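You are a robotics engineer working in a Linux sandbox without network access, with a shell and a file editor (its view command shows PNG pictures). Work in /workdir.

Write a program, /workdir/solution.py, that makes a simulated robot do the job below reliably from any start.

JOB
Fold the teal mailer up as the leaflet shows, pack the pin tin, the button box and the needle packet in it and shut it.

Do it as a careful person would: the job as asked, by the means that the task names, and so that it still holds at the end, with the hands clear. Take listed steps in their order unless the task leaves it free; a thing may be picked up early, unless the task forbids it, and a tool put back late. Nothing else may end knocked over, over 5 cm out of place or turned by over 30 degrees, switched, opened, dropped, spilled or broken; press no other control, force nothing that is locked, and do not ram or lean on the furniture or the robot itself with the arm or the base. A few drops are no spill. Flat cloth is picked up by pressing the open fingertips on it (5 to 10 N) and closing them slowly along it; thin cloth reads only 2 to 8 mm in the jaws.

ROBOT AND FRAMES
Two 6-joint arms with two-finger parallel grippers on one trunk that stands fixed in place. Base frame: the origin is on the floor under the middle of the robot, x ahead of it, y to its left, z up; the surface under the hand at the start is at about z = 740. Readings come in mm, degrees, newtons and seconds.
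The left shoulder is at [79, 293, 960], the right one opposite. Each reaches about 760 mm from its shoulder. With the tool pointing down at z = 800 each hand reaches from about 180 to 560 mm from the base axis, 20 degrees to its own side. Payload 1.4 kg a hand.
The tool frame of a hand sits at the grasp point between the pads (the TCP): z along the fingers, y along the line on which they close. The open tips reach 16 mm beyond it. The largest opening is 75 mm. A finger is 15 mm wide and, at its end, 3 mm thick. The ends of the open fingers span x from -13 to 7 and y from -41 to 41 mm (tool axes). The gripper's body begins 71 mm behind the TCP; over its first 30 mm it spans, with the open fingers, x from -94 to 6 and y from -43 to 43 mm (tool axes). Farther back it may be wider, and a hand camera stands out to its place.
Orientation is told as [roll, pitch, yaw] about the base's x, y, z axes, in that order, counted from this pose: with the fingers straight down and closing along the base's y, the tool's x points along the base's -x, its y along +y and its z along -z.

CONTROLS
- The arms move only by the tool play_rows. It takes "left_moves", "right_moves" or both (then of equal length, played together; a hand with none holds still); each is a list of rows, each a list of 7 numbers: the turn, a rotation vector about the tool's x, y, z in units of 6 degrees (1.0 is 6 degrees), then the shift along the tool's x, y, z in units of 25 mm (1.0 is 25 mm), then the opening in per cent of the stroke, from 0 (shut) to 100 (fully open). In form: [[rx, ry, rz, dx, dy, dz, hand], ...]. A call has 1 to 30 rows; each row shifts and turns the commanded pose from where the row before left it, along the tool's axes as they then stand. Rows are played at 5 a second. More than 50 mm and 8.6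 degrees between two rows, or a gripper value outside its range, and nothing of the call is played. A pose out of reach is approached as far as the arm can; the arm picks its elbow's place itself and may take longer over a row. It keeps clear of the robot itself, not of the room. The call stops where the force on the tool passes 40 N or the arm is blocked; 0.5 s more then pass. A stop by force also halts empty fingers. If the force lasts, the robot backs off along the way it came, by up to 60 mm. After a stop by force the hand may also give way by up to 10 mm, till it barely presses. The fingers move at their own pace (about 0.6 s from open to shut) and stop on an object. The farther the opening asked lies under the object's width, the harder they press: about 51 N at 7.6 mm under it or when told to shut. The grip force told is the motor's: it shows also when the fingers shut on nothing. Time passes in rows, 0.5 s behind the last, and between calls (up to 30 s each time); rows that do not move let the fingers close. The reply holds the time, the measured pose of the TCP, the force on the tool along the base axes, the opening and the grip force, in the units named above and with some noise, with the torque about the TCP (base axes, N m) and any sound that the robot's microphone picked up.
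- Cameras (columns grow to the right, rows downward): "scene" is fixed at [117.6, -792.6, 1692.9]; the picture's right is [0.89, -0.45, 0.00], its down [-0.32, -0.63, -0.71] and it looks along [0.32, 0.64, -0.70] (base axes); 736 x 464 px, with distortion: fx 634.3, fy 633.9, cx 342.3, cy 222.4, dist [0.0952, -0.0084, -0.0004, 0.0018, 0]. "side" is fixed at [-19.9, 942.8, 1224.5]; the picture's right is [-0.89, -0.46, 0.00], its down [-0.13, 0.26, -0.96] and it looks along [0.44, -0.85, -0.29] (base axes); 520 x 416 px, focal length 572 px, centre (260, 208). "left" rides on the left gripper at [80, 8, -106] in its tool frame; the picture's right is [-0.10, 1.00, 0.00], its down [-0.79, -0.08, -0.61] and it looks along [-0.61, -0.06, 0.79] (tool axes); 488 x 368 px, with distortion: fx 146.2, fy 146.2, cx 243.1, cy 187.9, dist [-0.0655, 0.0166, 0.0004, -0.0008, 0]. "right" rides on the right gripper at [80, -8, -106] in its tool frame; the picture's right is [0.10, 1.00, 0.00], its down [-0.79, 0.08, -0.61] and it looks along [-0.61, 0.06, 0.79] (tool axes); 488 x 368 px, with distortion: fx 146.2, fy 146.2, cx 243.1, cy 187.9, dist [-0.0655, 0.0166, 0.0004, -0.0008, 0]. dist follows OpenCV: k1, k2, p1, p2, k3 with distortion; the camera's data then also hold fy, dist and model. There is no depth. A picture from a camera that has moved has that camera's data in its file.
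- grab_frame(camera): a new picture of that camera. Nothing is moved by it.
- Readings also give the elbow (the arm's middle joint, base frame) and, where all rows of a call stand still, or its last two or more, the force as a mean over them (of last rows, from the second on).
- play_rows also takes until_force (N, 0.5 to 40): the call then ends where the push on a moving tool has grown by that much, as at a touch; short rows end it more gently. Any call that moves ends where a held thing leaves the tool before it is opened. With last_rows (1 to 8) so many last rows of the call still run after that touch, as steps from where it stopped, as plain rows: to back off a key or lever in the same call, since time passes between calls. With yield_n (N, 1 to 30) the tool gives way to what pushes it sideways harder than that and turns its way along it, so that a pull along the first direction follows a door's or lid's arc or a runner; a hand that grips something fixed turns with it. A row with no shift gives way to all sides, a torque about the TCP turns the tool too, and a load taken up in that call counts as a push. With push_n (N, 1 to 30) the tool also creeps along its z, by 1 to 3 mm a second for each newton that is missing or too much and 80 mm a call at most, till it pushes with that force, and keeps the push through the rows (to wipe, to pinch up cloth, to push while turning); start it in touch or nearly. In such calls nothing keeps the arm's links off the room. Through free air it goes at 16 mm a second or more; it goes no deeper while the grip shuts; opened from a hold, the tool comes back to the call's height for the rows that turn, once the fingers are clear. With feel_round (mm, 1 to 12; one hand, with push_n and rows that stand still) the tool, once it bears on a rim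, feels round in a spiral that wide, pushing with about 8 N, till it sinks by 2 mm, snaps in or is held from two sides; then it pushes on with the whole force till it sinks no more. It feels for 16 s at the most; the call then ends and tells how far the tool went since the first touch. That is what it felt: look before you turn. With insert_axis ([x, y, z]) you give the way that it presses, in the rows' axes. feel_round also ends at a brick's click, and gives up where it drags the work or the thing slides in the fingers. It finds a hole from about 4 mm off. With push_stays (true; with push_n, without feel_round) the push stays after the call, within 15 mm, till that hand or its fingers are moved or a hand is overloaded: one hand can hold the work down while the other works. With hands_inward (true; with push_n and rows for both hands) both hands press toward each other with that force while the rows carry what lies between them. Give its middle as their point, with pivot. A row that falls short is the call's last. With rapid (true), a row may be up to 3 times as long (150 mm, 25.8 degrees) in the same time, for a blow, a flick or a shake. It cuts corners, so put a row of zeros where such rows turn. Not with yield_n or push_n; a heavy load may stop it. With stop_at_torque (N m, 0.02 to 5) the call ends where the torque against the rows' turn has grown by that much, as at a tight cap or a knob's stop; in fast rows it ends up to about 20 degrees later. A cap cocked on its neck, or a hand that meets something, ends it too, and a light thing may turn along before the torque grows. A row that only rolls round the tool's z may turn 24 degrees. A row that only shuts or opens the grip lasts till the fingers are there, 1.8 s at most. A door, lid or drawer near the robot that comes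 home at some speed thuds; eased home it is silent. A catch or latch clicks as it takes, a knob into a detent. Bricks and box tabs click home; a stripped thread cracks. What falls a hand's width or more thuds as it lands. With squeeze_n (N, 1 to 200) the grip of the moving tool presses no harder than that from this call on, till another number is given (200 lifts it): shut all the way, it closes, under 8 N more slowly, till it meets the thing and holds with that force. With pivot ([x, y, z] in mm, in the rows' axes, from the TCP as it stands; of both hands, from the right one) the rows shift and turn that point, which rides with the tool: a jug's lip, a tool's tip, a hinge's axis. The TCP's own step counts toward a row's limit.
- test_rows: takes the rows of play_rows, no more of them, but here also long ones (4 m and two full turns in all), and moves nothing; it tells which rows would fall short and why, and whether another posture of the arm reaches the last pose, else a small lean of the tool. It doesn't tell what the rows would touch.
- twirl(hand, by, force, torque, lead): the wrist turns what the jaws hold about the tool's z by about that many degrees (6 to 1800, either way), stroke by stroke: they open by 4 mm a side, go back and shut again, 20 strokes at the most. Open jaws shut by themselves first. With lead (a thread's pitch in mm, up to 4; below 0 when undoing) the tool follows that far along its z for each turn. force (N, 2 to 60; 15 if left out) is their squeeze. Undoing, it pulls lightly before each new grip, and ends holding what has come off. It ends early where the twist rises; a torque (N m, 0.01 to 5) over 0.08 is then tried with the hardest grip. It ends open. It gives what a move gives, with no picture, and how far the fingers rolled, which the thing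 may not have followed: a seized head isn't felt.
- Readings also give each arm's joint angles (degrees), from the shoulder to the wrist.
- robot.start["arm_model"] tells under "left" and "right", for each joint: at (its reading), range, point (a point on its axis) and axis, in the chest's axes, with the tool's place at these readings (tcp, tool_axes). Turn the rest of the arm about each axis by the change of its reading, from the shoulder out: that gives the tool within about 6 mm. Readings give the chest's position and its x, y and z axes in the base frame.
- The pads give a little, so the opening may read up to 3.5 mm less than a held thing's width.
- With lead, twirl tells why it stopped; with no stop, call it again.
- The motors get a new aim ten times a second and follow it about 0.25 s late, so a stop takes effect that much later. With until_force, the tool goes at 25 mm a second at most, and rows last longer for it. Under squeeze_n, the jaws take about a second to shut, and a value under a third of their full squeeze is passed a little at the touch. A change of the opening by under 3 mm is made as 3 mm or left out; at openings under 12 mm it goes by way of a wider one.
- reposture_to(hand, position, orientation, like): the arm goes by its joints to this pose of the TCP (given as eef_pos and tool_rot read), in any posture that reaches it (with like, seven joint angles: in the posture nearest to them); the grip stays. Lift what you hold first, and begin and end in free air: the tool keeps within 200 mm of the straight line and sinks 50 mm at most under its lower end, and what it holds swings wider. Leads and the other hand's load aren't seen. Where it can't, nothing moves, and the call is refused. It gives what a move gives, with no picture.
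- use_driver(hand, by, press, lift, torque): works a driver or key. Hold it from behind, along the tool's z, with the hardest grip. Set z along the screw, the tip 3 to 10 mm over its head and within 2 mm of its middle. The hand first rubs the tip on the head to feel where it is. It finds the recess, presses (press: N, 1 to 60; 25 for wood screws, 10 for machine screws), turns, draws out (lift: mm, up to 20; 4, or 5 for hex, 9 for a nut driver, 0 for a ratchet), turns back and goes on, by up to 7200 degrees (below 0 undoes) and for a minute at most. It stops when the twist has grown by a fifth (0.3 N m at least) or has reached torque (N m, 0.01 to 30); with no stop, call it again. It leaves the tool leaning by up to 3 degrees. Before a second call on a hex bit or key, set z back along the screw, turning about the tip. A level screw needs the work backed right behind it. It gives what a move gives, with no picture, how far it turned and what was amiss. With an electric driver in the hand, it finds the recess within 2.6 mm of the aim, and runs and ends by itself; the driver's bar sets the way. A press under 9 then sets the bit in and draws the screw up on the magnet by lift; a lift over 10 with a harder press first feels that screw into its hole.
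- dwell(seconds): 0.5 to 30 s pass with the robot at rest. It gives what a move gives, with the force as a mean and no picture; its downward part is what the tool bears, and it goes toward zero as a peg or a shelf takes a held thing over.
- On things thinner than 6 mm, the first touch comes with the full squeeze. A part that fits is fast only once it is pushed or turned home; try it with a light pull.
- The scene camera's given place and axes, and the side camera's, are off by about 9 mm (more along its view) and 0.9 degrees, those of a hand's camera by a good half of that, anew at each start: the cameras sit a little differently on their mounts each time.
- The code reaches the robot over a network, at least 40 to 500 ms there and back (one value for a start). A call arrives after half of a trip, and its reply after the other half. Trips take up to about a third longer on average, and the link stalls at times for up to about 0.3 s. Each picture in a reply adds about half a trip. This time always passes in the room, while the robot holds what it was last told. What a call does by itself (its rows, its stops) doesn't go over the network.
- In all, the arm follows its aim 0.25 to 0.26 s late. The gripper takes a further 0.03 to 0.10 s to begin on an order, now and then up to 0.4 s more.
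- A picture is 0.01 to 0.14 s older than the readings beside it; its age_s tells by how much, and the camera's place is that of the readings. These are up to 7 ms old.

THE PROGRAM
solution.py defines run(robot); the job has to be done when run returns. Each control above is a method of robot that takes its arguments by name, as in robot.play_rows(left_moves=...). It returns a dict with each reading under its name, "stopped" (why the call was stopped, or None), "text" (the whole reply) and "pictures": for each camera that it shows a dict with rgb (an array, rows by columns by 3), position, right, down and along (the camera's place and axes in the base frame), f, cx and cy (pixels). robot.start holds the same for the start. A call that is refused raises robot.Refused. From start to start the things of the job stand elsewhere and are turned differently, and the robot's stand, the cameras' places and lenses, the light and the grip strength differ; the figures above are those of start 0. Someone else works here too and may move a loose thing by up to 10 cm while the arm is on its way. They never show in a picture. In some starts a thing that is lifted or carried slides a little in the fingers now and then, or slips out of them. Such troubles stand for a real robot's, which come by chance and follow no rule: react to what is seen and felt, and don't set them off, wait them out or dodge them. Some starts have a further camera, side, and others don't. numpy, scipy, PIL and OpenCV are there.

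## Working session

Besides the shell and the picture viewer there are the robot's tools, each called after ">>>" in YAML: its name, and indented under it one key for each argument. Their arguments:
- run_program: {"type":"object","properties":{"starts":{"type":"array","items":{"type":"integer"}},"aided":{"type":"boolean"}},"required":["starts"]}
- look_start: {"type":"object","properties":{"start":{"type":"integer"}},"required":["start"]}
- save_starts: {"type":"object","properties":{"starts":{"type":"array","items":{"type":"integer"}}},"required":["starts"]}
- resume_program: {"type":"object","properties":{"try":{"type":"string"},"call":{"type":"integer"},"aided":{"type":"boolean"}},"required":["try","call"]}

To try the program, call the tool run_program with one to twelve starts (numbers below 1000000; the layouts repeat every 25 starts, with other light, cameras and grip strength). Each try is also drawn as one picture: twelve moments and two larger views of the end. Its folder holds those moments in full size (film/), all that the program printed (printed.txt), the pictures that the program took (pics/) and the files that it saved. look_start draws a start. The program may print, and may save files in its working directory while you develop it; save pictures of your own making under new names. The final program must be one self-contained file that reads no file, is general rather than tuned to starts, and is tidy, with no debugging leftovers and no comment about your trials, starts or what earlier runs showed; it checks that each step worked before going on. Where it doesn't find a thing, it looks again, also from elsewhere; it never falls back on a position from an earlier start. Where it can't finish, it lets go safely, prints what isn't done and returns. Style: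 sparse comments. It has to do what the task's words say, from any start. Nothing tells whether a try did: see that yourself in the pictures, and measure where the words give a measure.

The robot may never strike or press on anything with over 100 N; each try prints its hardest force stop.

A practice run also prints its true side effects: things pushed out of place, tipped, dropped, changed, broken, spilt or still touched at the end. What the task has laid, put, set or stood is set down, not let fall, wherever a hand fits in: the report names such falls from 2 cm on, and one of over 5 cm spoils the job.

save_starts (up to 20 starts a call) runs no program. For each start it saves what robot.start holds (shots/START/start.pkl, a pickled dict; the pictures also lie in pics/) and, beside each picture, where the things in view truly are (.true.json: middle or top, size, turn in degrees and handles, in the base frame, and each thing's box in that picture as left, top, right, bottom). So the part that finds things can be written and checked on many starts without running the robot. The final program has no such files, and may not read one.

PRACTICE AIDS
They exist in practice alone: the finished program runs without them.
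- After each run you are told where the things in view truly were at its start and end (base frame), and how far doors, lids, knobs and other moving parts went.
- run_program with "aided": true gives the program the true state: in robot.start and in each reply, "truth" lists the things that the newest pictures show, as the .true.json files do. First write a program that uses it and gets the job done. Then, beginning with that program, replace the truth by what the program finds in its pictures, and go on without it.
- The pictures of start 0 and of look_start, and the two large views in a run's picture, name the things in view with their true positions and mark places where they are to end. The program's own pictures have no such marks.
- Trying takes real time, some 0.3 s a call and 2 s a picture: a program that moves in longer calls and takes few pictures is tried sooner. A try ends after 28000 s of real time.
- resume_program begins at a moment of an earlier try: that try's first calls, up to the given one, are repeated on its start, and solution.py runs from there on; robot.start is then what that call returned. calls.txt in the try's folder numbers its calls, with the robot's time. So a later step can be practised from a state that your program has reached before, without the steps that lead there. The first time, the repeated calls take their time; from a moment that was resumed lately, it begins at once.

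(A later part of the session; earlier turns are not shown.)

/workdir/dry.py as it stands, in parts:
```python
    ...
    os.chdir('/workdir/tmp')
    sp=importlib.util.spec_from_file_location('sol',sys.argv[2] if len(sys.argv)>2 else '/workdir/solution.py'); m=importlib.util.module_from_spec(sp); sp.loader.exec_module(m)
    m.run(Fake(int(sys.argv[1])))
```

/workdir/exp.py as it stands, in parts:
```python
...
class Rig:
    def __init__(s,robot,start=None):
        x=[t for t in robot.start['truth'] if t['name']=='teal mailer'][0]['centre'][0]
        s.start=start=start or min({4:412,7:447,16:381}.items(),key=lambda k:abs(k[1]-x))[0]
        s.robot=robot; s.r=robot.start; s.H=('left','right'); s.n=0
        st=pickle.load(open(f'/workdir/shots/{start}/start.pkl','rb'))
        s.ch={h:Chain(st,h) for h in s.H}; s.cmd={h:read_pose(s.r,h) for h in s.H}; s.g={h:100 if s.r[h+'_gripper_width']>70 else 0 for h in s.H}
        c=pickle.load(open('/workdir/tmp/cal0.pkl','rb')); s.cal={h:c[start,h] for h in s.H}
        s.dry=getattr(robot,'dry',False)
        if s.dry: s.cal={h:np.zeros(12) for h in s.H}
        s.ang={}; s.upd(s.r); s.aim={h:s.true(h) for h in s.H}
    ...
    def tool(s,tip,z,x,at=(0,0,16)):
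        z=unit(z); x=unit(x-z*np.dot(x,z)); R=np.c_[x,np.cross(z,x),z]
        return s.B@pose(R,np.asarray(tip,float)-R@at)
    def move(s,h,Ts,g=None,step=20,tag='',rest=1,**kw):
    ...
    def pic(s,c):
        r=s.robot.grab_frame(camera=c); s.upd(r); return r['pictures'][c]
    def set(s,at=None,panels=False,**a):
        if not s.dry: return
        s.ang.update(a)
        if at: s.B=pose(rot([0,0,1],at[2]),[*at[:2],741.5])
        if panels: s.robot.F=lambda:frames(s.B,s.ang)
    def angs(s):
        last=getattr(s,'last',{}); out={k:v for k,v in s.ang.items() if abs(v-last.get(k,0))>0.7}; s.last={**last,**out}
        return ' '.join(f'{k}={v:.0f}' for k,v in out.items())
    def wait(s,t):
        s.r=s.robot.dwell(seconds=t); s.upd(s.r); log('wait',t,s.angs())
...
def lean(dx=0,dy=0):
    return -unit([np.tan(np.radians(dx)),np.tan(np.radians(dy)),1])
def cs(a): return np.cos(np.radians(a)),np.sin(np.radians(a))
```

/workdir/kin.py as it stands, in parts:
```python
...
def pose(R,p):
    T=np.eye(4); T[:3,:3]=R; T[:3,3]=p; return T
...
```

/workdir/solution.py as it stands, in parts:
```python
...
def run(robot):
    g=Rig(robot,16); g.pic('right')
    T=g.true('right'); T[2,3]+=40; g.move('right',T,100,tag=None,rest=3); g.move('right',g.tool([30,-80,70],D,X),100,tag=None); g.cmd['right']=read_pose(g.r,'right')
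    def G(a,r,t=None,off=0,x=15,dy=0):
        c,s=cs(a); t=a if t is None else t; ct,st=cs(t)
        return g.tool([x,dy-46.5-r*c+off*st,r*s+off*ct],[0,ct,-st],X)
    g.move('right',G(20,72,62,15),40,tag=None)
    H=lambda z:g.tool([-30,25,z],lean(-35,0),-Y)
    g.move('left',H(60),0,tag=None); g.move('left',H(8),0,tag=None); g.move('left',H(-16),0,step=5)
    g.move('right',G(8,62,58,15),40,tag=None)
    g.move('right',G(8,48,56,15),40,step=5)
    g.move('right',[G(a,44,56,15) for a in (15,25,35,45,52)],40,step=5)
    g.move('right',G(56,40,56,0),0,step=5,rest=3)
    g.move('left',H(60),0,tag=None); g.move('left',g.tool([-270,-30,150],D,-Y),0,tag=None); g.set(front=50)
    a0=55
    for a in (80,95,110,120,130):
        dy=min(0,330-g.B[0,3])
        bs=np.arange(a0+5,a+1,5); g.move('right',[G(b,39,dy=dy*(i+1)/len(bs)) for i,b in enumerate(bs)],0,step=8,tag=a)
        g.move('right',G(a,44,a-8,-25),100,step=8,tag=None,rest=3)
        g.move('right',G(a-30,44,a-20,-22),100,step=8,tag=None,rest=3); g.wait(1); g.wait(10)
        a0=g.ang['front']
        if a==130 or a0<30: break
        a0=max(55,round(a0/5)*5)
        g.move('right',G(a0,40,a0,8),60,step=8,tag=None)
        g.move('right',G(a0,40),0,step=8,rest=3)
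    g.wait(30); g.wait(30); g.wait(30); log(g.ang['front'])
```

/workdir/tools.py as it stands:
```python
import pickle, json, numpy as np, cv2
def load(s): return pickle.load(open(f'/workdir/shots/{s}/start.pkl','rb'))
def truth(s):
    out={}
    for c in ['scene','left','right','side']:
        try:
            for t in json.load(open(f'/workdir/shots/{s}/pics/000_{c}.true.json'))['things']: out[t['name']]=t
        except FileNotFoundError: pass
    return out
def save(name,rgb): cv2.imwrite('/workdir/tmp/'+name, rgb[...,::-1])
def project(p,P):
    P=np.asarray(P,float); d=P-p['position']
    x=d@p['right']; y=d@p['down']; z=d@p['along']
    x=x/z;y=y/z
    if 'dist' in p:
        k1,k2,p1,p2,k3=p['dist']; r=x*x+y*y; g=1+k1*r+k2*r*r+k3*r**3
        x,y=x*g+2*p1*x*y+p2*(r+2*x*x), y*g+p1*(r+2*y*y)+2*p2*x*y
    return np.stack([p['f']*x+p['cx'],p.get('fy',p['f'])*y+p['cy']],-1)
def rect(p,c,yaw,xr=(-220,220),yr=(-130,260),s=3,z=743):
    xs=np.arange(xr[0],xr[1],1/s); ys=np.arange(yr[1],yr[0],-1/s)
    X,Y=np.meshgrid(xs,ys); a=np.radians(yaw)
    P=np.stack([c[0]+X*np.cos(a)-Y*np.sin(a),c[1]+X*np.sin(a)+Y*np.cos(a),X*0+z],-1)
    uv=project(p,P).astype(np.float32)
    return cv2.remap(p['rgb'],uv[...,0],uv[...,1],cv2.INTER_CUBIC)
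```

>>> resume_program:
  try: "runs/014_start16"
  call: 26
  aided: true

```text
start 16: the program ran to its end; ended at 291 s after 50 calls; force stops 0; side effects: none; picture: runs/020_start16/film.png
truly, at the start (base frame, mm): teal mailer middle [381.0, -85.0, 741.0], turned -96.0 degrees; pin tin middle [453.0, 193.0, 748.0], turned 127.0 degrees; teal mailer inside top [385.0, -85.0, 743.0], turned -96.0 degrees; button box middle [558.0, 167.0, 748.0], turned -42.0 degrees; needle packet middle [563.0, 77.0, 748.0], turned 71.0 degrees; teal mailer front wall middle [308.0, -77.0, 741.0], turned to -0.0 degrees (shut 90.0, open 0.0); teal mailer left front ear middle [319.0, 17.0, 741.0], turned to -0.0 degrees (shut 90.0, open 0.0); teal mailer right front ear middle [299.0, -172.0, 741.0], turned to -0.0 degrees (shut 90.0, open 0.0); teal mailer left outer wall middle [392.0, 21.0, 741.0], turned to -0.0 degrees (shut 90.0, open 0.0); teal mailer right outer wall middle [370.0, -190.0, 741.0], turned to -0.0 degrees (shut 90.0, open 0.0); teal mailer back wall middle [455.0, -92.0, 741.0], turned to -0.0 degrees (shut 90.0, open 0.0); teal mailer left wall top middle [395.0, 52.0, 741.0], turned to -0.0 degrees (shut 90.0, open 0.0); teal mailer right wall top middle [367.0, -221.0, 741.0], turned to -0.0 degrees (shut 90.0, open 0.0); teal mailer left back ear middle [463.0, 2.0, 741.0], turned to 0.0 degrees (shut 90.0, open 0.0); teal mailer right back ear middle [444.0, -186.0, 741.0], turned to 0.0 degrees (shut 90.0, open 0.0); teal mailer left inner wall middle [398.0, 81.0, 741.0], turned to -0.0 degrees (shut 90.0, open 0.0)
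truly, at the end (base frame, mm): teal mailer middle [508.0, -244.0, 742.0], turned -123.0 degrees; pin tin middle [453.0, 193.0, 748.0], turned 127.0 degrees; teal mailer inside top [512.0, -246.0, 743.0], turned -123.0 degrees; button box middle [558.0, 167.0, 748.0], turned -42.0 degrees; needle packet middle [563.0, 77.0, 748.0], turned 71.0 degrees; teal mailer front wall middle [451.0, -206.0, 757.0], turned to 35.7 degrees (shut 90.0, open 0.0); teal mailer right front ear middle [400.0, -286.0, 757.0], turned to 0.1 degrees (shut 90.0, open 0.0); teal mailer left front ear middle [504.0, -127.0, 757.0], turned to 0.0 degrees (shut 90.0, open 0.0); teal mailer right outer wall middle [450.0, -332.0, 742.0], turned to 0.0 degrees (shut 90.0, open 0.0); teal mailer right wall top middle [433.0, -358.0, 742.0], turned to 0.3 degrees (shut 90.0, open 0.0); teal mailer back wall middle [570.0, -284.0, 742.0], turned to -0.0 degrees (shut 90.0, open 0.0); teal mailer left outer wall middle [567.0, -155.0, 742.0], turned to 0.0 degrees (shut 90.0, open 0.0); teal mailer right back ear middle [517.0, -363.0, 742.0], turned to 1.3 degrees (shut 90.0, open 0.0); teal mailer right inner wall middle [417.0, -383.0, 742.0], turned to 0.2 degrees (shut 90.0, open 0.0); teal mailer left wall top middle [584.0, -129.0, 742.0], turned to 0.0 degrees (shut 90.0, open 0.0); teal mailer left back ear middle [621.0, -204.0, 742.0], turned to 0.0 degrees (shut 90.0, open 0.0)
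truly, parts that move: teal mailer front wall turns from 90 (shut) to 0 (open) degrees: -0 at the start, -0 to 73.5 on the way, 35.7 at the end; teal mailer left front ear turns from 90 (shut) to 0 (open) degrees: -0 at the start, -0 to -0 on the way, 0 at the end; teal mailer right front ear turns from 90 (shut) to 0 (open) degrees: -0 at the start, -0 to 0.1 on the way, 0.1 at the end; teal mailer left outer wall turns from 90 (shut) to 0 (open) degrees: -0 at the start, -0.3 to 0.3 on the way, 0 at the end; teal mailer right outer wall turns from 90 (shut) to 0 (open) degrees: -0 at the start, -0 to 3.1 on the way, 0 at the end; teal mailer back wall turns from 90 (shut) to 0 (open) degrees: -0 at the start, -0.4 to 0.5 on the way, -0 at the end; teal mailer left wall top turns from 90 (shut) to 0 (open) degrees: -0 at the start, -0.1 to -0 on the way, 0 at the end; teal mailer right wall top turns from 90 (shut) to 0 (open) degrees: -0 at the start, -0 to 0.3 on the way, 0.3 at the end
call at 0x7fe6a943fba0>
line 9 None <function Robot.__getattr__.<locals>.call at 0x7fe699e076a0>
line 11 None <function Robot.__getattr__.<locals>.call at 0x7fe699e07a60>
line 11 None <function Robot.__getattr__.<locals>.call at 0x7fe699e07a60>
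line 11 None <function Robot.__getattr__.<locals>.call at 0x7fe699e07a60>
line 11  <function Robot.__getattr__.<locals>.call at 0x7fe699e07a60>
line 12 None <function Robot.__getattr__.<locals>.call at 0x7fe699e07a60>
line 13  <function Robot.__getattr__.<locals>.call at 0x7fe699e07a60>
line 14  <function Robot.__getattr__.<locals>.call at 0x7fe699e07a60>
line 15  <function Robot.__getattr__.<locals>.call at 0x7fe699e07a60>
line 16 None <function Robot.__getattr__.<locals>.call at 0x7fe699e07a60>
line 16 None <function Robot.__getattr__.<locals>.call at 0x7fe699e07a60>
line 20 80 <function Robot.__getattr__.<locals>.call at 0x7fe699e07a60>
line 21 None <function Robot.__getattr__.<locals>.call at 0x7fe699e07a60>
line 22 None <function Robot.__getattr__.<locals>.call at 0x7fe699e07a60>
line 26 None <function Robot.__getattr__.<locals>.call at 0x7fe699e07a60>
line 27  <function Robot.__getattr__.<locals>.call at 0x7fe699e07a60>
line 20 95 <function Robot.__getattr__.<locals>.call at 0x7fe699e07a60>
line 21 None <function Robot.__getattr__.<locals>.call at 0x7fe699e07a60>
line 22 None <function Robot.__getattr__.<locals>.call at 0x7fe699e07a60>
line 26 None <function Robot.__getattr__.<locals>.call at 0x7fe699e07a60>
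line 27  <function Robot.__getattr__.<locals>.call at 0x7fe699e07a60>
line 20 110 <function Robot.__getattr__.<locals>.call at 0x7fe699e07a60>
line 21 None <function Robot.__getattr__.<locals>.call at 0x7fe69a16aac0>
line 22 None <function Robot.__getattr__.<locals>.call at 0x7fe69a16aac0>
line 26 None <function Robot.__getattr__.<locals>.call at 0x7fe69a16aac0>
line 27  <function Robot.__getattr__.<locals>.call at 0x7fe69a16aac0>
line 20 120 <function Robot.__getattr__.<locals>.call at 0x7fe69a16aac0>
line 21 None <function Robot.__getattr__.<locals>.call at 0x7fe69a16aac0>
line 22 None <function Robot.__getattr__.<locals>.call at 0x7fe69a16aac0>
line 26 None <function Robot.__getattr__.<locals>.call at 0x7fe69a16aac0>
line 27  <function Robot.__getattr__.<locals>.call at 0x7fe69a16aac0>
line 20 130 <function Robot.__getattr__.<locals>.call at 0x7fe69a16aac0>
line 21 None <function Robot.__getattr__.<locals>.call at 0x7fe699e1ed40>
line 22 None <function Robot.__getattr__.<locals>.call at 0x7fe69a16aac0>
```

```bash
cd /workdir; for d in $(ls -d runs/* | tail -1); do echo $d; cut -c1-150 $d/log.txt; done
```

```text
runs/020_start16
 l -38,24,-16 d 8,-1,17 F -6,2,15   front=18 382,-96,-96,0
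 r 15,-82,15 d 0,-1,1 F 1,-1,1 w29.6/0   
 r 13,-62,43 d 2,-6,-3 F -1,-2,-4 w29.9/1  front=38 383,-97,-95,0
 r 12,-71,33 d 1,3,9 F -3,-7,12 w2.3/60  front=55 outerR=1 385,-100,-95,0
80 r 12,-73,38 d 1,16,7 F 1,1,5 w2.3/60  front=74 bearR=1 349,-109,-103,0
wait 1 front=35
wait 10 
 r 12,-88,33 d -1,8,9 F -1,1,4 w2.3/60  front=47 378,-127,-108,0
95 r 19,-89,39 d -4,21,6 F -0,3,11 w3.8/60  front=65 375,-135,-116,0
wait 1 front=36
wait 10 
 r 13,-90,33 d 0,5,7 F -1,-1,4 w2.6/60  front=40 395,-154,-119,1
  STOP stopped in row 14 (right hand): the held thing left the tool; the commanded pose is now the measured one []
110 r 16,-109,37 d -1,2,3 F 1,-2,0   front=35 outerR=0 402,-165,-123,0
wait 1 
wait 10 
 r 13,-93,33 d 1,3,3 F 1,-0,4 w2.6/59  front=32 outerR=3 bearR=2 424,-187,-126,3
  STOP stopped in row 14 (right hand): the held thing left the tool; the commanded pose is now the measured one []
120 r 16,-110,34 d -2,9,3 F 1,-1,1   front=35 outerR=1 bearR=1 411,-188,-131,0
wait 1 
wait 10 
 r 13,-73,33 d 1,-1,0 F -1,-0,0   front=27 424,-196,-128,0
130 r 15,-115,30 d 1,1,1 F 2,-2,0    
wait 1 front=36
wait 10 
wait 30 
wait 30 
wait 30 
35.7
```

```bash
cd /workdir; sed -i "s/s.dry=getattr(robot,'dry',False)/s.dry=robot.dry is True/" exp.py; python3 - <<'E'
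s=open('solution.py').read()
s=s[:s.index("    a0=55")]+'''    a0=55
    for a,hold in ((95,0),(95,30),(125,0),(125,30)):
        dy=min(0,335-g.B[0,3])
        bs=np.arange(a0+5,a+1,5); g.move('right',[G(b,37,dy=dy*(i+1)/len(bs)) for i,b in enumerate(bs)],0,step=8,tag=a)
        if hold: g.wait(hold)
        g.move('right',G(a,42,a-8,-25),100,step=8,tag=None,rest=3)
        g.move('right',G(a-40,42,a-30,-12),100,step=8,tag=None,rest=3); g.wait(1); g.wait(10)
        a0=max(55,round(g.ang['front']/5)*5)
        g.move('right',G(a0,38,a0,4),40,step=8,tag=None)
        g.move('right',G(a0,38),0,step=8,rest=3)
'''
s=s.replace("G(56,40,56,0)","G(56,38,56,0)")
open('solution.py','w').write(s)
E
python3 dry.py 16
```

```text
line 5 None [right ik 5 j4]
```

>>> resume_program:
  try: "runs/014_start16"
  call: 26
  aided: true

```text
start 16: the program ran to its end; ended at 235 s after 44 calls; force stops 0; side effects: parcel front is still touched; picture: runs/021_start16/film.png
truly, at the start (base frame, mm): teal mailer middle [381.0, -85.0, 741.0], turned -96.0 degrees; pin tin middle [453.0, 193.0, 748.0], turned 127.0 degrees; teal mailer inside top [385.0, -85.0, 743.0], turned -96.0 degrees; button box middle [558.0, 167.0, 748.0], turned -42.0 degrees; needle packet middle [563.0, 77.0, 748.0], turned 71.0 degrees; teal mailer front wall middle [308.0, -77.0, 741.0], turned to -0.0 degrees (shut 90.0, open 0.0); teal mailer left front ear middle [319.0, 17.0, 741.0], turned to -0.0 degrees (shut 90.0, open 0.0); teal mailer right front ear middle [299.0, -172.0, 741.0], turned to -0.0 degrees (shut 90.0, open 0.0); teal mailer left outer wall middle [392.0, 21.0, 741.0], turned to -0.0 degrees (shut 90.0, open 0.0); teal mailer right outer wall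 middle [370.0, -190.0, 741.0], turned to -0.0 degrees (shut 90.0, open 0.0); teal mailer back wall middle [455.0, -92.0, 741.0], turned to -0.0 degrees (shut 90.0, open 0.0); teal mailer left wall top middle [395.0, 52.0, 741.0], turned to -0.0 degrees (shut 90.0, open 0.0); teal mailer right wall top middle [367.0, -221.0, 741.0], turned to -0.0 degrees (shut 90.0, open 0.0); teal mailer left back ear middle [463.0, 2.0, 741.0], turned to 0.0 degrees (shut 90.0, open 0.0); teal mailer right back ear middle [444.0, -186.0, 741.0], turned to 0.0 degrees (shut 90.0, open 0.0); teal mailer left inner wall middle [398.0, 81.0, 741.0], turned to -0.0 degrees (shut 90.0, open 0.0)
truly, at the end (base frame, mm): teal mailer middle [350.0, -109.0, 741.0], turned -94.0 degrees; pin tin middle [453.0, 193.0, 748.0], turned 127.0 degrees; teal mailer inside top [354.0, -109.0, 743.0], turned -94.0 degrees; button box middle [558.0, 167.0, 748.0], turned -42.0 degrees; needle packet middle [563.0, 77.0, 748.0], turned 71.0 degrees; teal mailer front wall middle [296.0, -105.0, 767.0], turned to 73.3 degrees (shut 90.0, open 0.0); teal mailer right front ear middle [289.0, -200.0, 766.0], turned to 0.0 degrees (shut 90.0, open 0.0); teal mailer left front ear middle [303.0, -10.0, 766.0], turned to 0.0 degrees (shut 90.0, open 0.0); teal mailer right outer wall middle [342.0, -215.0, 742.0], turned to 0.1 degrees (shut 90.0, open 0.0); teal mailer left outer wall middle [357.0, -3.0, 742.0], turned to 0.1 degrees (shut 90.0, open 0.0); teal mailer right wall top middle [340.0, -245.0, 742.0], turned to -0.0 degrees (shut 90.0, open 0.0); teal mailer back wall middle [424.0, -114.0, 742.0], turned to 0.0 degrees (shut 90.0, open 0.0); teal mailer right back ear middle [415.0, -209.0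, 742.0], turned to 0.6 degrees (shut 90.0, open 0.0); teal mailer right inner wall middle [338.0, -275.0, 742.0], turned to -0.0 degrees (shut 90.0, open 0.0); teal mailer left wall top middle [360.0, 28.0, 742.0], turned to -0.1 degrees (shut 90.0, open 0.0); teal mailer left back ear middle [429.0, -19.0, 742.0], turned to 0.1 degrees (shut 90.0, open 0.0)
truly, parts that move: teal mailer front wall turns from 90 (shut) to 0 (open) degrees: -0 at the start, -0 to 123.9 on the way, 73.3 at the end; teal mailer left front ear turns from 90 (shut) to 0 (open) degrees: -0 at the start, -0 to -0 on the way, 0 at the end; teal mailer right front ear turns from 90 (shut) to 0 (open) degrees: -0 at the start, -0 to -0 on the way, 0 at the end; teal mailer left outer wall turns from 90 (shut) to 0 (open) degrees: -0 at the start, -0 to 0.3 on the way, 0.1 at the end; teal mailer right outer wall turns from 90 (shut) to 0 (open) degrees: -0 at the start, -0 to 0.7 on the way, 0.1 at the end; teal mailer back wall turns from 90 (shut) to 0 (open) degrees: -0 at the start, -0.1 to 1.7 on the way, 0 at the end; teal mailer left wall top turns from 90 (shut) to 0 (open) degrees: -0 at the start, -0.1 to -0 on the way, -0.1 at the end; teal mailer right wall top turns from 90 (shut) to 0 (open) degrees: -0 at the start, -0 to -0 on the way, -0 at the end
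```

```bash
cd /workdir; for d in $(ls -d runs/* | tail -1); do echo $d; cut -c1-150 $d/log.txt; done
```

```text
runs/021_start16
 l -36,24,-16 d 6,-1,15 F -5,-1,13   front=18 382,-94,-96,0
 r 15,-82,15 d -1,-1,1 F 0,1,1 w29.6/0   
 r 12,-63,43 d 4,-6,-4 F 0,-3,-4 w29.9/2  front=40 back=2 383,-97,-95,2
 r 11,-70,32 d 4,-1,5 F -0,-5,7 w2.1/60  front=55 back=0 385,-99,-93,0
95 r 9,-68,37 d 5,16,7 F -0,1,7 w2.2/60  front=88 359,-103,-93,0
wait 1 front=43
wait 10 
 r 15,-78,31 d 1,3,4 F 1,-1,4 w2.2/60  front=52 383,-104,-93,0
95 r 16,-74,37 d -1,20,7 F -0,2,10 w2.2/61  front=86 366,-103,-94,0
wait 30 
wait 1 front=49
wait 10 
 r 14,-72,31 d -0,1,2 F 1,0,2 w2.3/60  front=55 369,-104,-94,0
125 r 15,-30,30 d -1,2,4 F 2,-0,5 w2.3/60  front=123 340,-103,-95,0
wait 1 front=62
wait 10 
 r 14,-68,33 d -1,0,2 F -0,0,1 w2.3/60  front=61 356,-106,-94,0
125 r 13,-29,30 d -0,2,3 F 2,-1,3 w2.3/60  front=124 339,-107,-95,0
wait 30 
wait 1 front=73
wait 10 
 r 14,-61,37 d 0,2,2 F -2,1,0 w2.3/60   350,-109,-94,0
```

```bash
cd /workdir; tail -3 runs/021_start16/calls.txt
cat > solution.py <<'E'
import sys; sys.path.insert(0,'/workdir')
from exp import *
def run(robot):
    g=Rig(robot,16); g.pic('right'); g.g['right']=0; g.set(at=(350,-109,-94),front=73)
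    def G(a,r,t=None,off=0,x=15,dy=0):
        c,s=cs(a); t=a if t is None else t; ct,st=cs(t)
        return g.tool([x,dy-46.5-r*c+off*st,r*s+off*ct],[0,ct,-st],X)
    a0=75
    for a,hold in ((125,2),(125,4)):
        dy=min(0,335-g.B[0,3])
        bs=np.arange(a0+5,a+1,5); g.move('right',[G(b,37,dy=dy*(i+1)/len(bs)) for i,b in enumerate(bs)],0,step=8,tag=a)
        for _ in range(hold): g.wait(30)
        g.move('right',G(a,42,a-8,-25),100,step=8,tag=None,rest=3)
        g.move('right',G(a-40,42,a-30,-12),100,step=8,tag=None,rest=3); g.wait(1); g.wait(30)
        a0=max(55,round(g.ang['front']/5)*5)
        g.move('right',G(a0,38,a0,4),40,step=8,tag=None)
        g.move('right',G(a0,38),0,step=8,rest=3)
    g.move('right',G(115,37),0,step=8)
    g.move('right',G(110,37,100,5),30,step=8)
    for a in (130,145,160,175):
        g.move('right',G(a,37,100,10),30,step=8,tag=a)
E
python3 dry.py 16
```

```text
68 231.8 s dwell
69 233.5 s play_rows
70 235.0 s play_rows
```

>>> resume_program:
  try: "runs/021_start16"
  call: 70
  aided: true

```text
start 16: the program ran to its end; ended at 518 s after 27 calls; force stops 0; side effects: parcel is still touched; parcel front is still touched; picture: runs/022_start16/film.png
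truly, at the start (base frame, mm): teal mailer middle [381.0, -85.0, 741.0], turned -96.0 degrees; pin tin middle [453.0, 193.0, 748.0], turned 127.0 degrees; teal mailer inside top [385.0, -85.0, 743.0], turned -96.0 degrees; button box middle [558.0, 167.0, 748.0], turned -42.0 degrees; needle packet middle [563.0, 77.0, 748.0], turned 71.0 degrees; teal mailer front wall middle [308.0, -77.0, 741.0], turned to -0.0 degrees (shut 90.0, open 0.0); teal mailer left front ear middle [319.0, 17.0, 741.0], turned to -0.0 degrees (shut 90.0, open 0.0); teal mailer right front ear middle [299.0, -172.0, 741.0], turned to -0.0 degrees (shut 90.0, open 0.0); teal mailer left outer wall middle [392.0, 21.0, 741.0], turned to -0.0 degrees (shut 90.0, open 0.0); teal mailer right outer wall middle [370.0, -190.0, 741.0], turned to -0.0 degrees (shut 90.0, open 0.0); teal mailer back wall middle [455.0, -92.0, 741.0], turned to -0.0 degrees (shut 90.0, open 0.0); teal mailer left wall top middle [395.0, 52.0, 741.0], turned to -0.0 degrees (shut 90.0, open 0.0); teal mailer right wall top middle [367.0, -221.0, 741.0], turned to -0.0 degrees (shut 90.0, open 0.0); teal mailer left back ear middle [463.0, 2.0, 741.0], turned to 0.0 degrees (shut 90.0, open 0.0); teal mailer right back ear middle [444.0, -186.0, 741.0], turned to 0.0 degrees (shut 90.0, open 0.0); teal mailer left inner wall middle [398.0, 81.0, 741.0], turned to -0.0 degrees (shut 90.0, open 0.0)
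truly, at the end (base frame, mm): teal mailer middle [489.0, -113.0, 741.0], turned -93.0 degrees; pin tin middle [453.0, 193.0, 748.0], turned 127.0 degrees; teal mailer inside top [493.0, -113.0, 743.0], turned -93.0 degrees; button box middle [558.0, 167.0, 748.0], turned -42.0 degrees; needle packet middle [563.0, 77.0, 748.0], turned 71.0 degrees; teal mailer front wall middle [447.0, -111.0, 768.0], turned to 100.0 degrees (shut 90.0, open 0.0); teal mailer right front ear middle [441.0, -205.0, 767.0], turned to 0.0 degrees (shut 90.0, open 0.0); teal mailer right outer wall middle [483.0, -219.0, 742.0], turned to 0.0 degrees (shut 90.0, open 0.0); teal mailer back wall middle [563.0, -117.0, 742.0], turned to 0.0 degrees (shut 90.0, open 0.0); teal mailer left front ear middle [452.0, -16.0, 767.0], turned to 0.0 degrees (shut 90.0, open 0.0); teal mailer right wall top middle [481.0, -250.0, 742.0], turned to 0.0 degrees (shut 90.0, open 0.0); teal mailer left outer wall middle [495.0, -7.0, 741.0], turned to 0.0 degrees (shut 90.0, open 0.0); teal mailer right back ear middle [556.0, -212.0, 742.0], turned to 0.5 degrees (shut 90.0, open 0.0); teal mailer right inner wall middle [479.0, -280.0, 742.0], turned to -0.0 degrees (shut 90.0, open 0.0); teal mailer left back ear middle [566.0, -23.0, 742.0], turned to 0.1 degrees (shut 90.0, open 0.0); teal mailer left wall top middle [496.0, 24.0, 742.0], turned to 0.0 degrees (shut 90.0, open 0.0)
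truly, parts that move: teal mailer front wall turns from 90 (shut) to 0 (open) degrees: -0 at the start, -0 to 124.8 on the way, 100 at the end; teal mailer left front ear turns from 90 (shut) to 0 (open) degrees: -0 at the start, -0 to -0 on the way, 0 at the end; teal mailer right front ear turns from 90 (shut) to 0 (open) degrees: -0 at the start, -0 to -0 on the way, 0 at the end; teal mailer left outer wall turns from 90 (shut) to 0 (open) degrees: -0 at the start, -0 to 0.3 on the way, 0 at the end; teal mailer right outer wall turns from 90 (shut) to 0 (open) degrees: -0 at the start, -0 to 0.7 on the way, 0 at the end; teal mailer back wall turns from 90 (shut) to 0 (open) degrees: -0 at the start, -0.1 to 1.7 on the way, 0 at the end; teal mailer left wall top turns from 90 (shut) to 0 (open) degrees: -0 at the start, -0.1 to -0 on the way, 0 at the end; teal mailer right wall top turns from 90 (shut) to 0 (open) degrees: -0 at the start, -0 to -0 on the way, 0 at the end
```

```bash
cd /workdir; for d in $(ls -d runs/* | tail -1); do echo $d; cut -c1-150 $d/log.txt; done
```

```text
runs/022_start16
125 r 14,-24,30 d 0,-3,4 F 1,0,6 w2.3/61  front=124 334,-109,-95,0
wait 30 
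wait 30 front=125
wait 1 front=74
wait 30 
 r 15,-58,37 d -1,0,1 F -1,1,1 w2.5/61   339,-110,-95,0
125 r 14,-26,30 d 1,-2,3 F 1,-1,3 w2.5/60  front=124 336,-111,-96,0
wait 30 
wait 30 
wait 30 
wait 30 
wait 1 front=74
wait 30 
 r 15,-56,37 d -0,-1,-0 F -2,1,1 w2.5/60   
 r 16,-31,34 d 1,-2,1 F 1,-2,2 w2.5/60  front=115 343,-114,-96,0
 r 14,-49,34 d 0,-4,-2 F -1,1,-1 w22.5/0  front=79 363,-116,-95,0
130 r 16,-47,27 d 0,-5,1 F 1,-2,1 w22.5/0   397,-117,-94,0
145 r 18,-31,19 d 3,-12,4 F 1,-3,4 w22.6/0  front=90 422,-115,-93,0
160 r 20,-44,11 d -0,-7,1 F 1,-2,1 w22.5/0  front=82 465,-113,-94,0
175 r 16,-24,1 d 2,-12,2 F 2,-4,2 w22.5/0  front=100 489,-113,-93,0
```

```bash
cd /workdir; cat > solution.py <<'E'
import sys; sys.path.insert(0,'/workdir')
from exp import *
def run(robot):
    g=Rig(robot,16); g.pic('right'); g.g['right']=0; g.set(at=(350,-109,-94),front=73)
    def G(a,r,t=None,off=0,x=25,dy=0):
        c,s=cs(a); t=a if t is None else t; ct,st=cs(t)
        return g.tool([x,dy-46.5-r*c+off*st,r*s+off*ct],[0,ct,-st],X)
    g.move('right',G(73,38,x=15),40,rest=3,tag=None)
    g.move('right',G(73,75),40,tag=None)
    g.move('right',G(40,75,65),0,tag=None)
    H=lambda z:g.tool([-25,38,z],lean(-40,8),-Y+.6*X)
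    g.move('left',H(90),0,tag=None); g.move('left',H(8),0,tag=None); g.move('left',H(-18),0,step=5)
    g.move('right',G(50,45,60),0,tag=None)
    a0=50
    for a in (140,155,170):
        g.move('right',[G(b,44,min(60+(b-50)*.3,78),-4) for b in np.arange(a0,a+1,5)],0,step=8,tag=a)
        g.wait(10); a0=60
        g.move('right',[G(b,44,min(60+(b-50)*.3,78),-4) for b in np.arange(a,a0-1,-10)],0,step=20,tag=a)
        g.wait(5)
E
python3 dry.py 16
```

```text
line 10 None [right platform 3 ]
line 12  [left table -14 finger]
line 16 140 [arms -2 cam/finger]
line 18 140 [arms -2 cam/finger]
line 16 155 [arms -4 cam/rail]
line 18 155 [arms -4 cam/rail]
line 16 170 [arms -4 cam/rail]
line 18 170 [arms -4 cam/rail]
```

```bash
cd /workdir; sed -i 's/g.tool(\[-25,38,z\],lean(-40,8),-Y+.6\*X)/g.tool([-30,38,z],lean(-35,5),-Y-.3*X)/; s/G(40,75,65)/G(45,72,70)/' solution.py; python3 dry.py 16
```

```text
(no output)
```

>>> resume_program:
  try: "runs/021_start16"
  call: 70
  aided: true

```text
start 16: the program ran to its end; ended at 323 s after 20 calls; force stops 0; side effects: parcel is still touched; picture: runs/023_start16/film.png
truly, at the start (base frame, mm): teal mailer middle [381.0, -85.0, 741.0], turned -96.0 degrees; pin tin middle [453.0, 193.0, 748.0], turned 127.0 degrees; teal mailer inside top [385.0, -85.0, 743.0], turned -96.0 degrees; button box middle [558.0, 167.0, 748.0], turned -42.0 degrees; needle packet middle [563.0, 77.0, 748.0], turned 71.0 degrees; teal mailer front wall middle [308.0, -77.0, 741.0], turned to -0.0 degrees (shut 90.0, open 0.0); teal mailer left front ear middle [319.0, 17.0, 741.0], turned to -0.0 degrees (shut 90.0, open 0.0); teal mailer right front ear middle [299.0, -172.0, 741.0], turned to -0.0 degrees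 (shut 90.0, open 0.0); teal mailer left outer wall middle [392.0, 21.0, 741.0], turned to -0.0 degrees (shut 90.0, open 0.0); teal mailer right outer wall middle [370.0, -190.0, 741.0], turned to -0.0 degrees (shut 90.0, open 0.0); teal mailer back wall middle [455.0, -92.0, 741.0], turned to -0.0 degrees (shut 90.0, open 0.0); teal mailer left wall top middle [395.0, 52.0, 741.0], turned to -0.0 degrees (shut 90.0, open 0.0); teal mailer right wall top middle [367.0, -221.0, 741.0], turned to -0.0 degrees (shut 90.0, open 0.0); teal mailer left back ear middle [463.0, 2.0, 741.0], turned to 0.0 degrees (shut 90.0, open 0.0); teal mailer right back ear middle [444.0, -186.0, 741.0], turned to 0.0 degrees (shut 90.0, open 0.0); teal mailer left inner wall middle [398.0, 81.0, 741.0], turned to -0.0 degrees (shut 90.0, open 0.0)
truly, at the end (base frame, mm): teal mailer middle [349.0, -117.0, 741.0], turned -94.0 degrees; pin tin middle [453.0, 193.0, 748.0], turned 127.0 degrees; teal mailer inside top [353.0, -117.0, 743.0], turned -94.0 degrees; button box middle [558.0, 167.0, 748.0], turned -42.0 degrees; needle packet middle [563.0, 77.0, 748.0], turned 71.0 degrees; teal mailer front wall middle [305.0, -114.0, 768.0], turned to 96.3 degrees (shut 90.0, open 0.0); teal mailer back wall middle [423.0, -122.0, 742.0], turned to 0.0 degrees (shut 90.0, open 0.0); teal mailer left back ear middle [428.0, -27.0, 742.0], turned to 0.1 degrees (shut 90.0, open 0.0); teal mailer right front ear middle [285.0, -202.0, 769.0], turned to -44.7 degrees (shut 90.0, open 0.0); teal mailer left outer wall middle [356.0, -11.0, 742.0], turned to 0.1 degrees (shut 90.0, open 0.0); teal mailer left wall top middle [358.0, 20.0, 742.0], turned to -0.1 degrees (shut 90.0, open 0.0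); teal mailer left front ear middle [297.0, -24.0, 769.0], turned to -44.7 degrees (shut 90.0, open 0.0); teal mailer lid middle [495.0, -126.0, 742.0], turned to -0.0 degrees (shut 90.0, open 0.0); teal mailer left lid wing middle [501.0, -40.0, 742.0], turned to 0.0 degrees (shut 90.0, open 0.0); teal mailer right outer wall middle [342.0, -222.0, 742.0], turned to 0.0 degrees (shut 90.0, open 0.0); teal mailer left inner wall middle [360.0, 50.0, 742.0], turned to -0.1 degrees (shut 90.0, open 0.0)
truly, parts that move: teal mailer front wall turns from 90 (shut) to 0 (open) degrees: -0 at the start, -0 to 160.9 on the way, 96.3 at the end; teal mailer left front ear turns from 90 (shut) to 0 (open) degrees: -0 at the start, -78.3 to -0 on the way, -44.7 at the end; teal mailer right front ear turns from 90 (shut) to 0 (open) degrees: -0 at the start, -78.3 to -0 on the way, -44.7 at the end; teal mailer left outer wall turns from 90 (shut) to 0 (open) degrees: -0 at the start, -0 to 0.1 on the way, 0.1 at the end; teal mailer right outer wall turns from 90 (shut) to 0 (open) degrees: -0 at the start, -0 to 0.1 on the way, 0 at the end; teal mailer back wall turns from 90 (shut) to 0 (open) degrees: -0 at the start, -0 to -0 on the way, 0 at the end; teal mailer left wall top turns from 90 (shut) to 0 (open) degrees: -0 at the start, -0.1 to -0 on the way, -0.1 at the end; teal mailer right wall top turns from 90 (shut) to 0 (open) degrees: -0 at the start, -0 to -0 on the way, -0 at the end
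```

```bash
cd /workdir; for d in $(ls -d runs/* | tail -1); do echo $d; cut -c1-150 $d/log.txt; done
```

```text
runs/023_start16
 l -35,39,-18 d 4,-4,17 F -7,-0,15   front=73 349,-114,-94,0
140 r 25,-17,27 d 3,-8,-0 F 2,-2,2   front=132 
wait 10 
140 r 25,-72,36 d -1,-1,-0 F 1,-1,0   front=79 
wait 5 
155 r 25,-11,18 d 3,-8,3 F -2,-5,16   front=144 fearR=-19 fearL=-19 349,-115,-94,0
wait 10 front=147 fearR=-28 fearL=-28
155 r 25,-69,38 d 0,-2,-2 F -1,0,-1   front=88 fearR=-13 fearL=-13 
wait 5 
170 r 25,-7,7 d 3,-6,5 F -1,-6,21   front=160 fearR=-75 fearL=-75 349,-116,-94,0
wait 10 fearR=-78 fearL=-78
170 r 25,-72,36 d -0,-2,-0 F 0,1,1   front=96 fearR=-45 fearL=-45 
wait 5 
```

```bash
cd /workdir
cat > tmp/top.py <<'E'
import sys; sys.path.insert(0,'/workdir')
from tools import *
ims=[]
for s in range(25):
    st=load(s); P=st['pictures']
    xs=np.arange(950,100,-3.6); ys=np.arange(480,-620,-3.6); Yy,Xx=np.meshgrid(ys,xs); W=np.stack([Xx,Yy,Xx*0+740],-1)
    uv=project(P['scene'],W).astype(np.float32); im=cv2.remap(P['scene']['rgb'],uv[...,0],uv[...,1],cv2.INTER_LINEAR)
    for x in(200,400,600,800): cv2.line(im,(0,int((950-x)/3.6)),(8,int((950-x)/3.6)),(255,255,255))
    for x in(200,400,600,800):
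        for y in(-400,-200,0,200,400): cv2.circle(im,(int((480-y)/3.6),int((950-x)/3.6)),1,(255,0,255),-1)
    cv2.putText(im,str(s),(10,14),0,.5,(255,255,0)); ims.append(im)
save('g.png',np.vstack([np.hstack(ims[i:i+5]) for i in range(0,25,5)]))
E
python3 tmp/top.py
```

```text
(no output)
```

View /workdir/tmp/g.png

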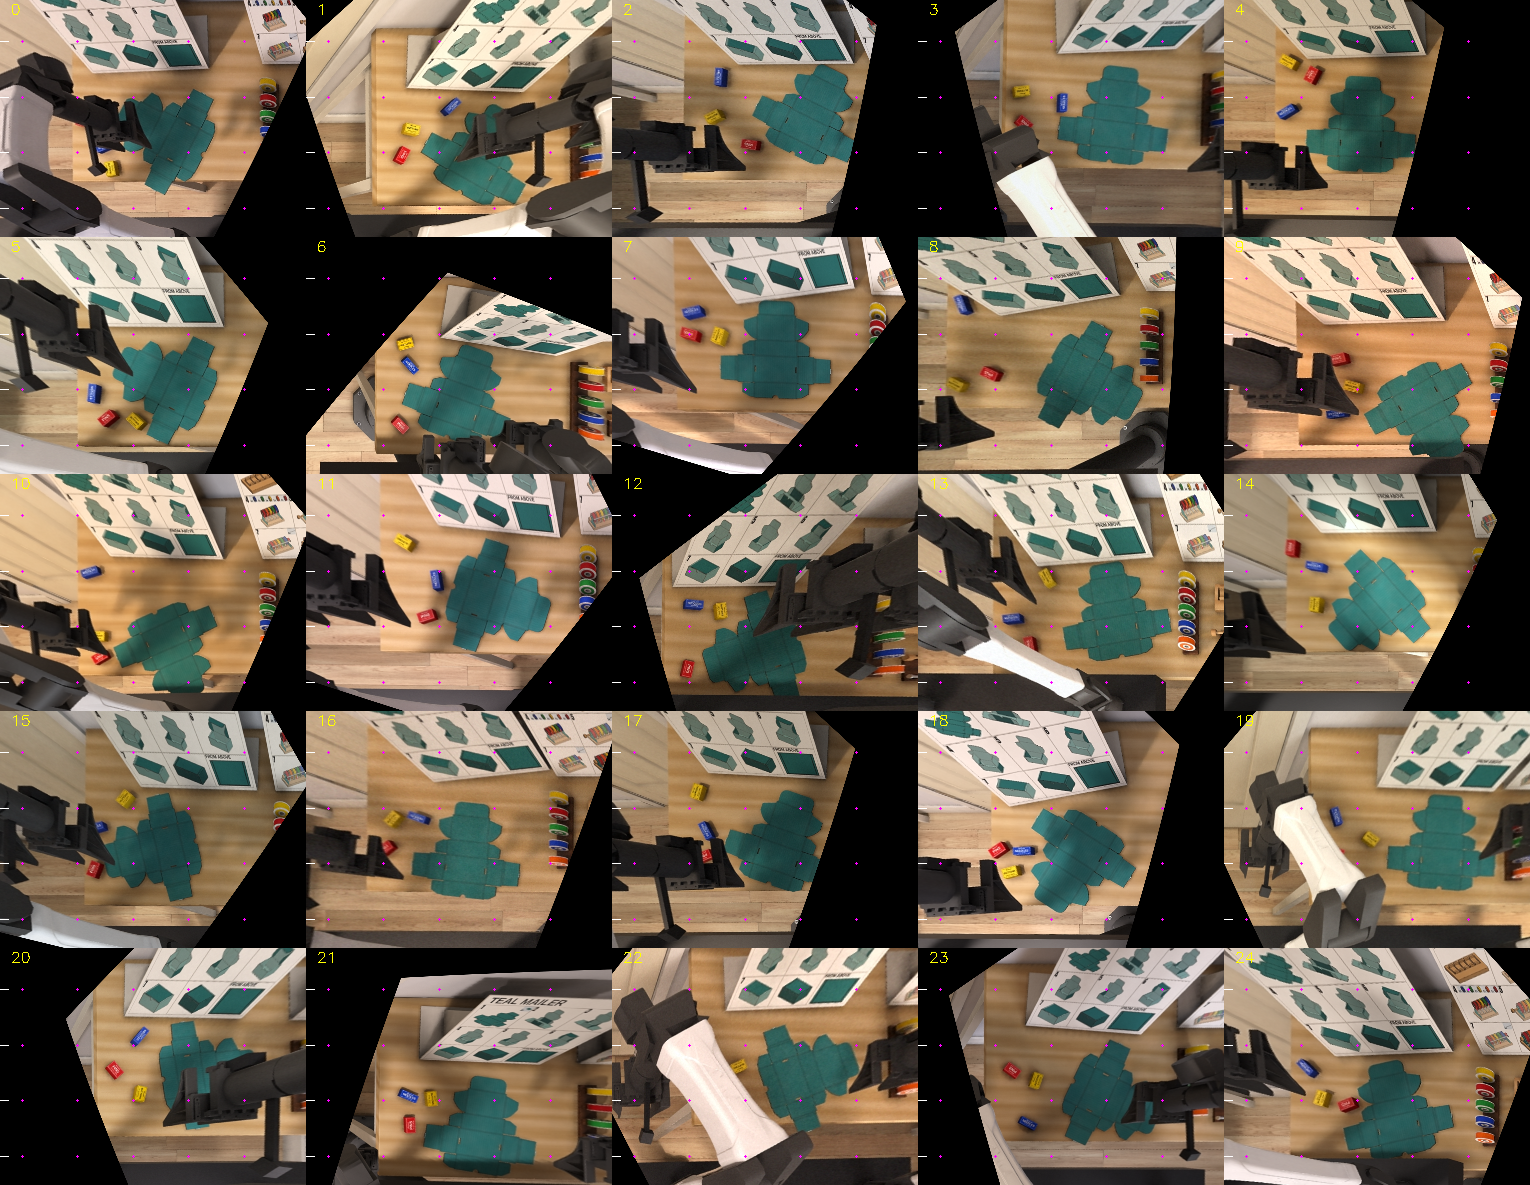

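```bash
cd /workdir
cat > solution.py <<'E'
import sys; sys.path.insert(0,'/workdir')
from exp import *
def run(robot):
    g=Rig(robot); pre={4:4,7:7,16:10}[g.start]
    def hold(h,T):
        up=lambda z:pose(np.eye(3),[0,0,z])@T
        g.move(h,up(70),0,tag=None); g.move(h,up(8),0,tag=None); g.move(h,up(-12),0,step=5)
    def lift(h,key,hinge,n,L,zdir,xdir,angs):
        hinge=np.array(hinge,float); n=np.array(n,float)
        def W(a,r,dz=0):
            c,s=cs(a); return g.tool(hinge+n*(r*c+3)+Z*(r*s-1.5+dz),zdir,xdir)
        for k in range(3):
            g.move(h,W(0,L+5,60),0,tag=None); g.move(h,W(0,L+5,8),0,tag=None); g.move(h,W(0,L+5,-4),0,step=4)
            g.move(h,[W(0,L-pre,-3),W(0,L-pre,0)],0,step=3,rest=0)
            g.move(h,[W(a,L-pre) for a in angs],0,step=12,rest=0)
            g.move(h,W(angs[-1],L+20,5),0,step=12)
            if g.ang[key]>5: break
    g.move('right',g.tool([40,-90,110],D,X),0,tag=None); g.pic('right')
    hold('left',g.tool([-10,38,1.5],lean(-35,0),-Y-.3*X))
    lift('right','front',[10,-46.5,0],-Y,55,lean(0,-3),X,(8,16,24,32))
    g.move('right',g.tool([110,-100,110],D,X),0,tag=None)
    g.move('right',g.tool([200,0,110],D,-Y),0,tag=None);g.pic('right')
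    lift('right','outerR',[110,25,0],X,83,lean(3,0),-Y,(8,16,24,32))
E
for s in 4 7 16; do python3 dry.py $s | sort | uniq | head -8; done
```

```text
line 14  [arms 8 cam/rail]
line 15  [arms 11 cam/rail]
line 14  [arms 6 cam/rail]
line 15  [arms 9 cam/rail]
line 7  [left ik -14 j3]
line 7 None [left ik -18 j3]
line 7 None [left ik -20 j3]
line 14  [arms 3 cam/rail]
line 15  [arms 7 cam/rail]
```

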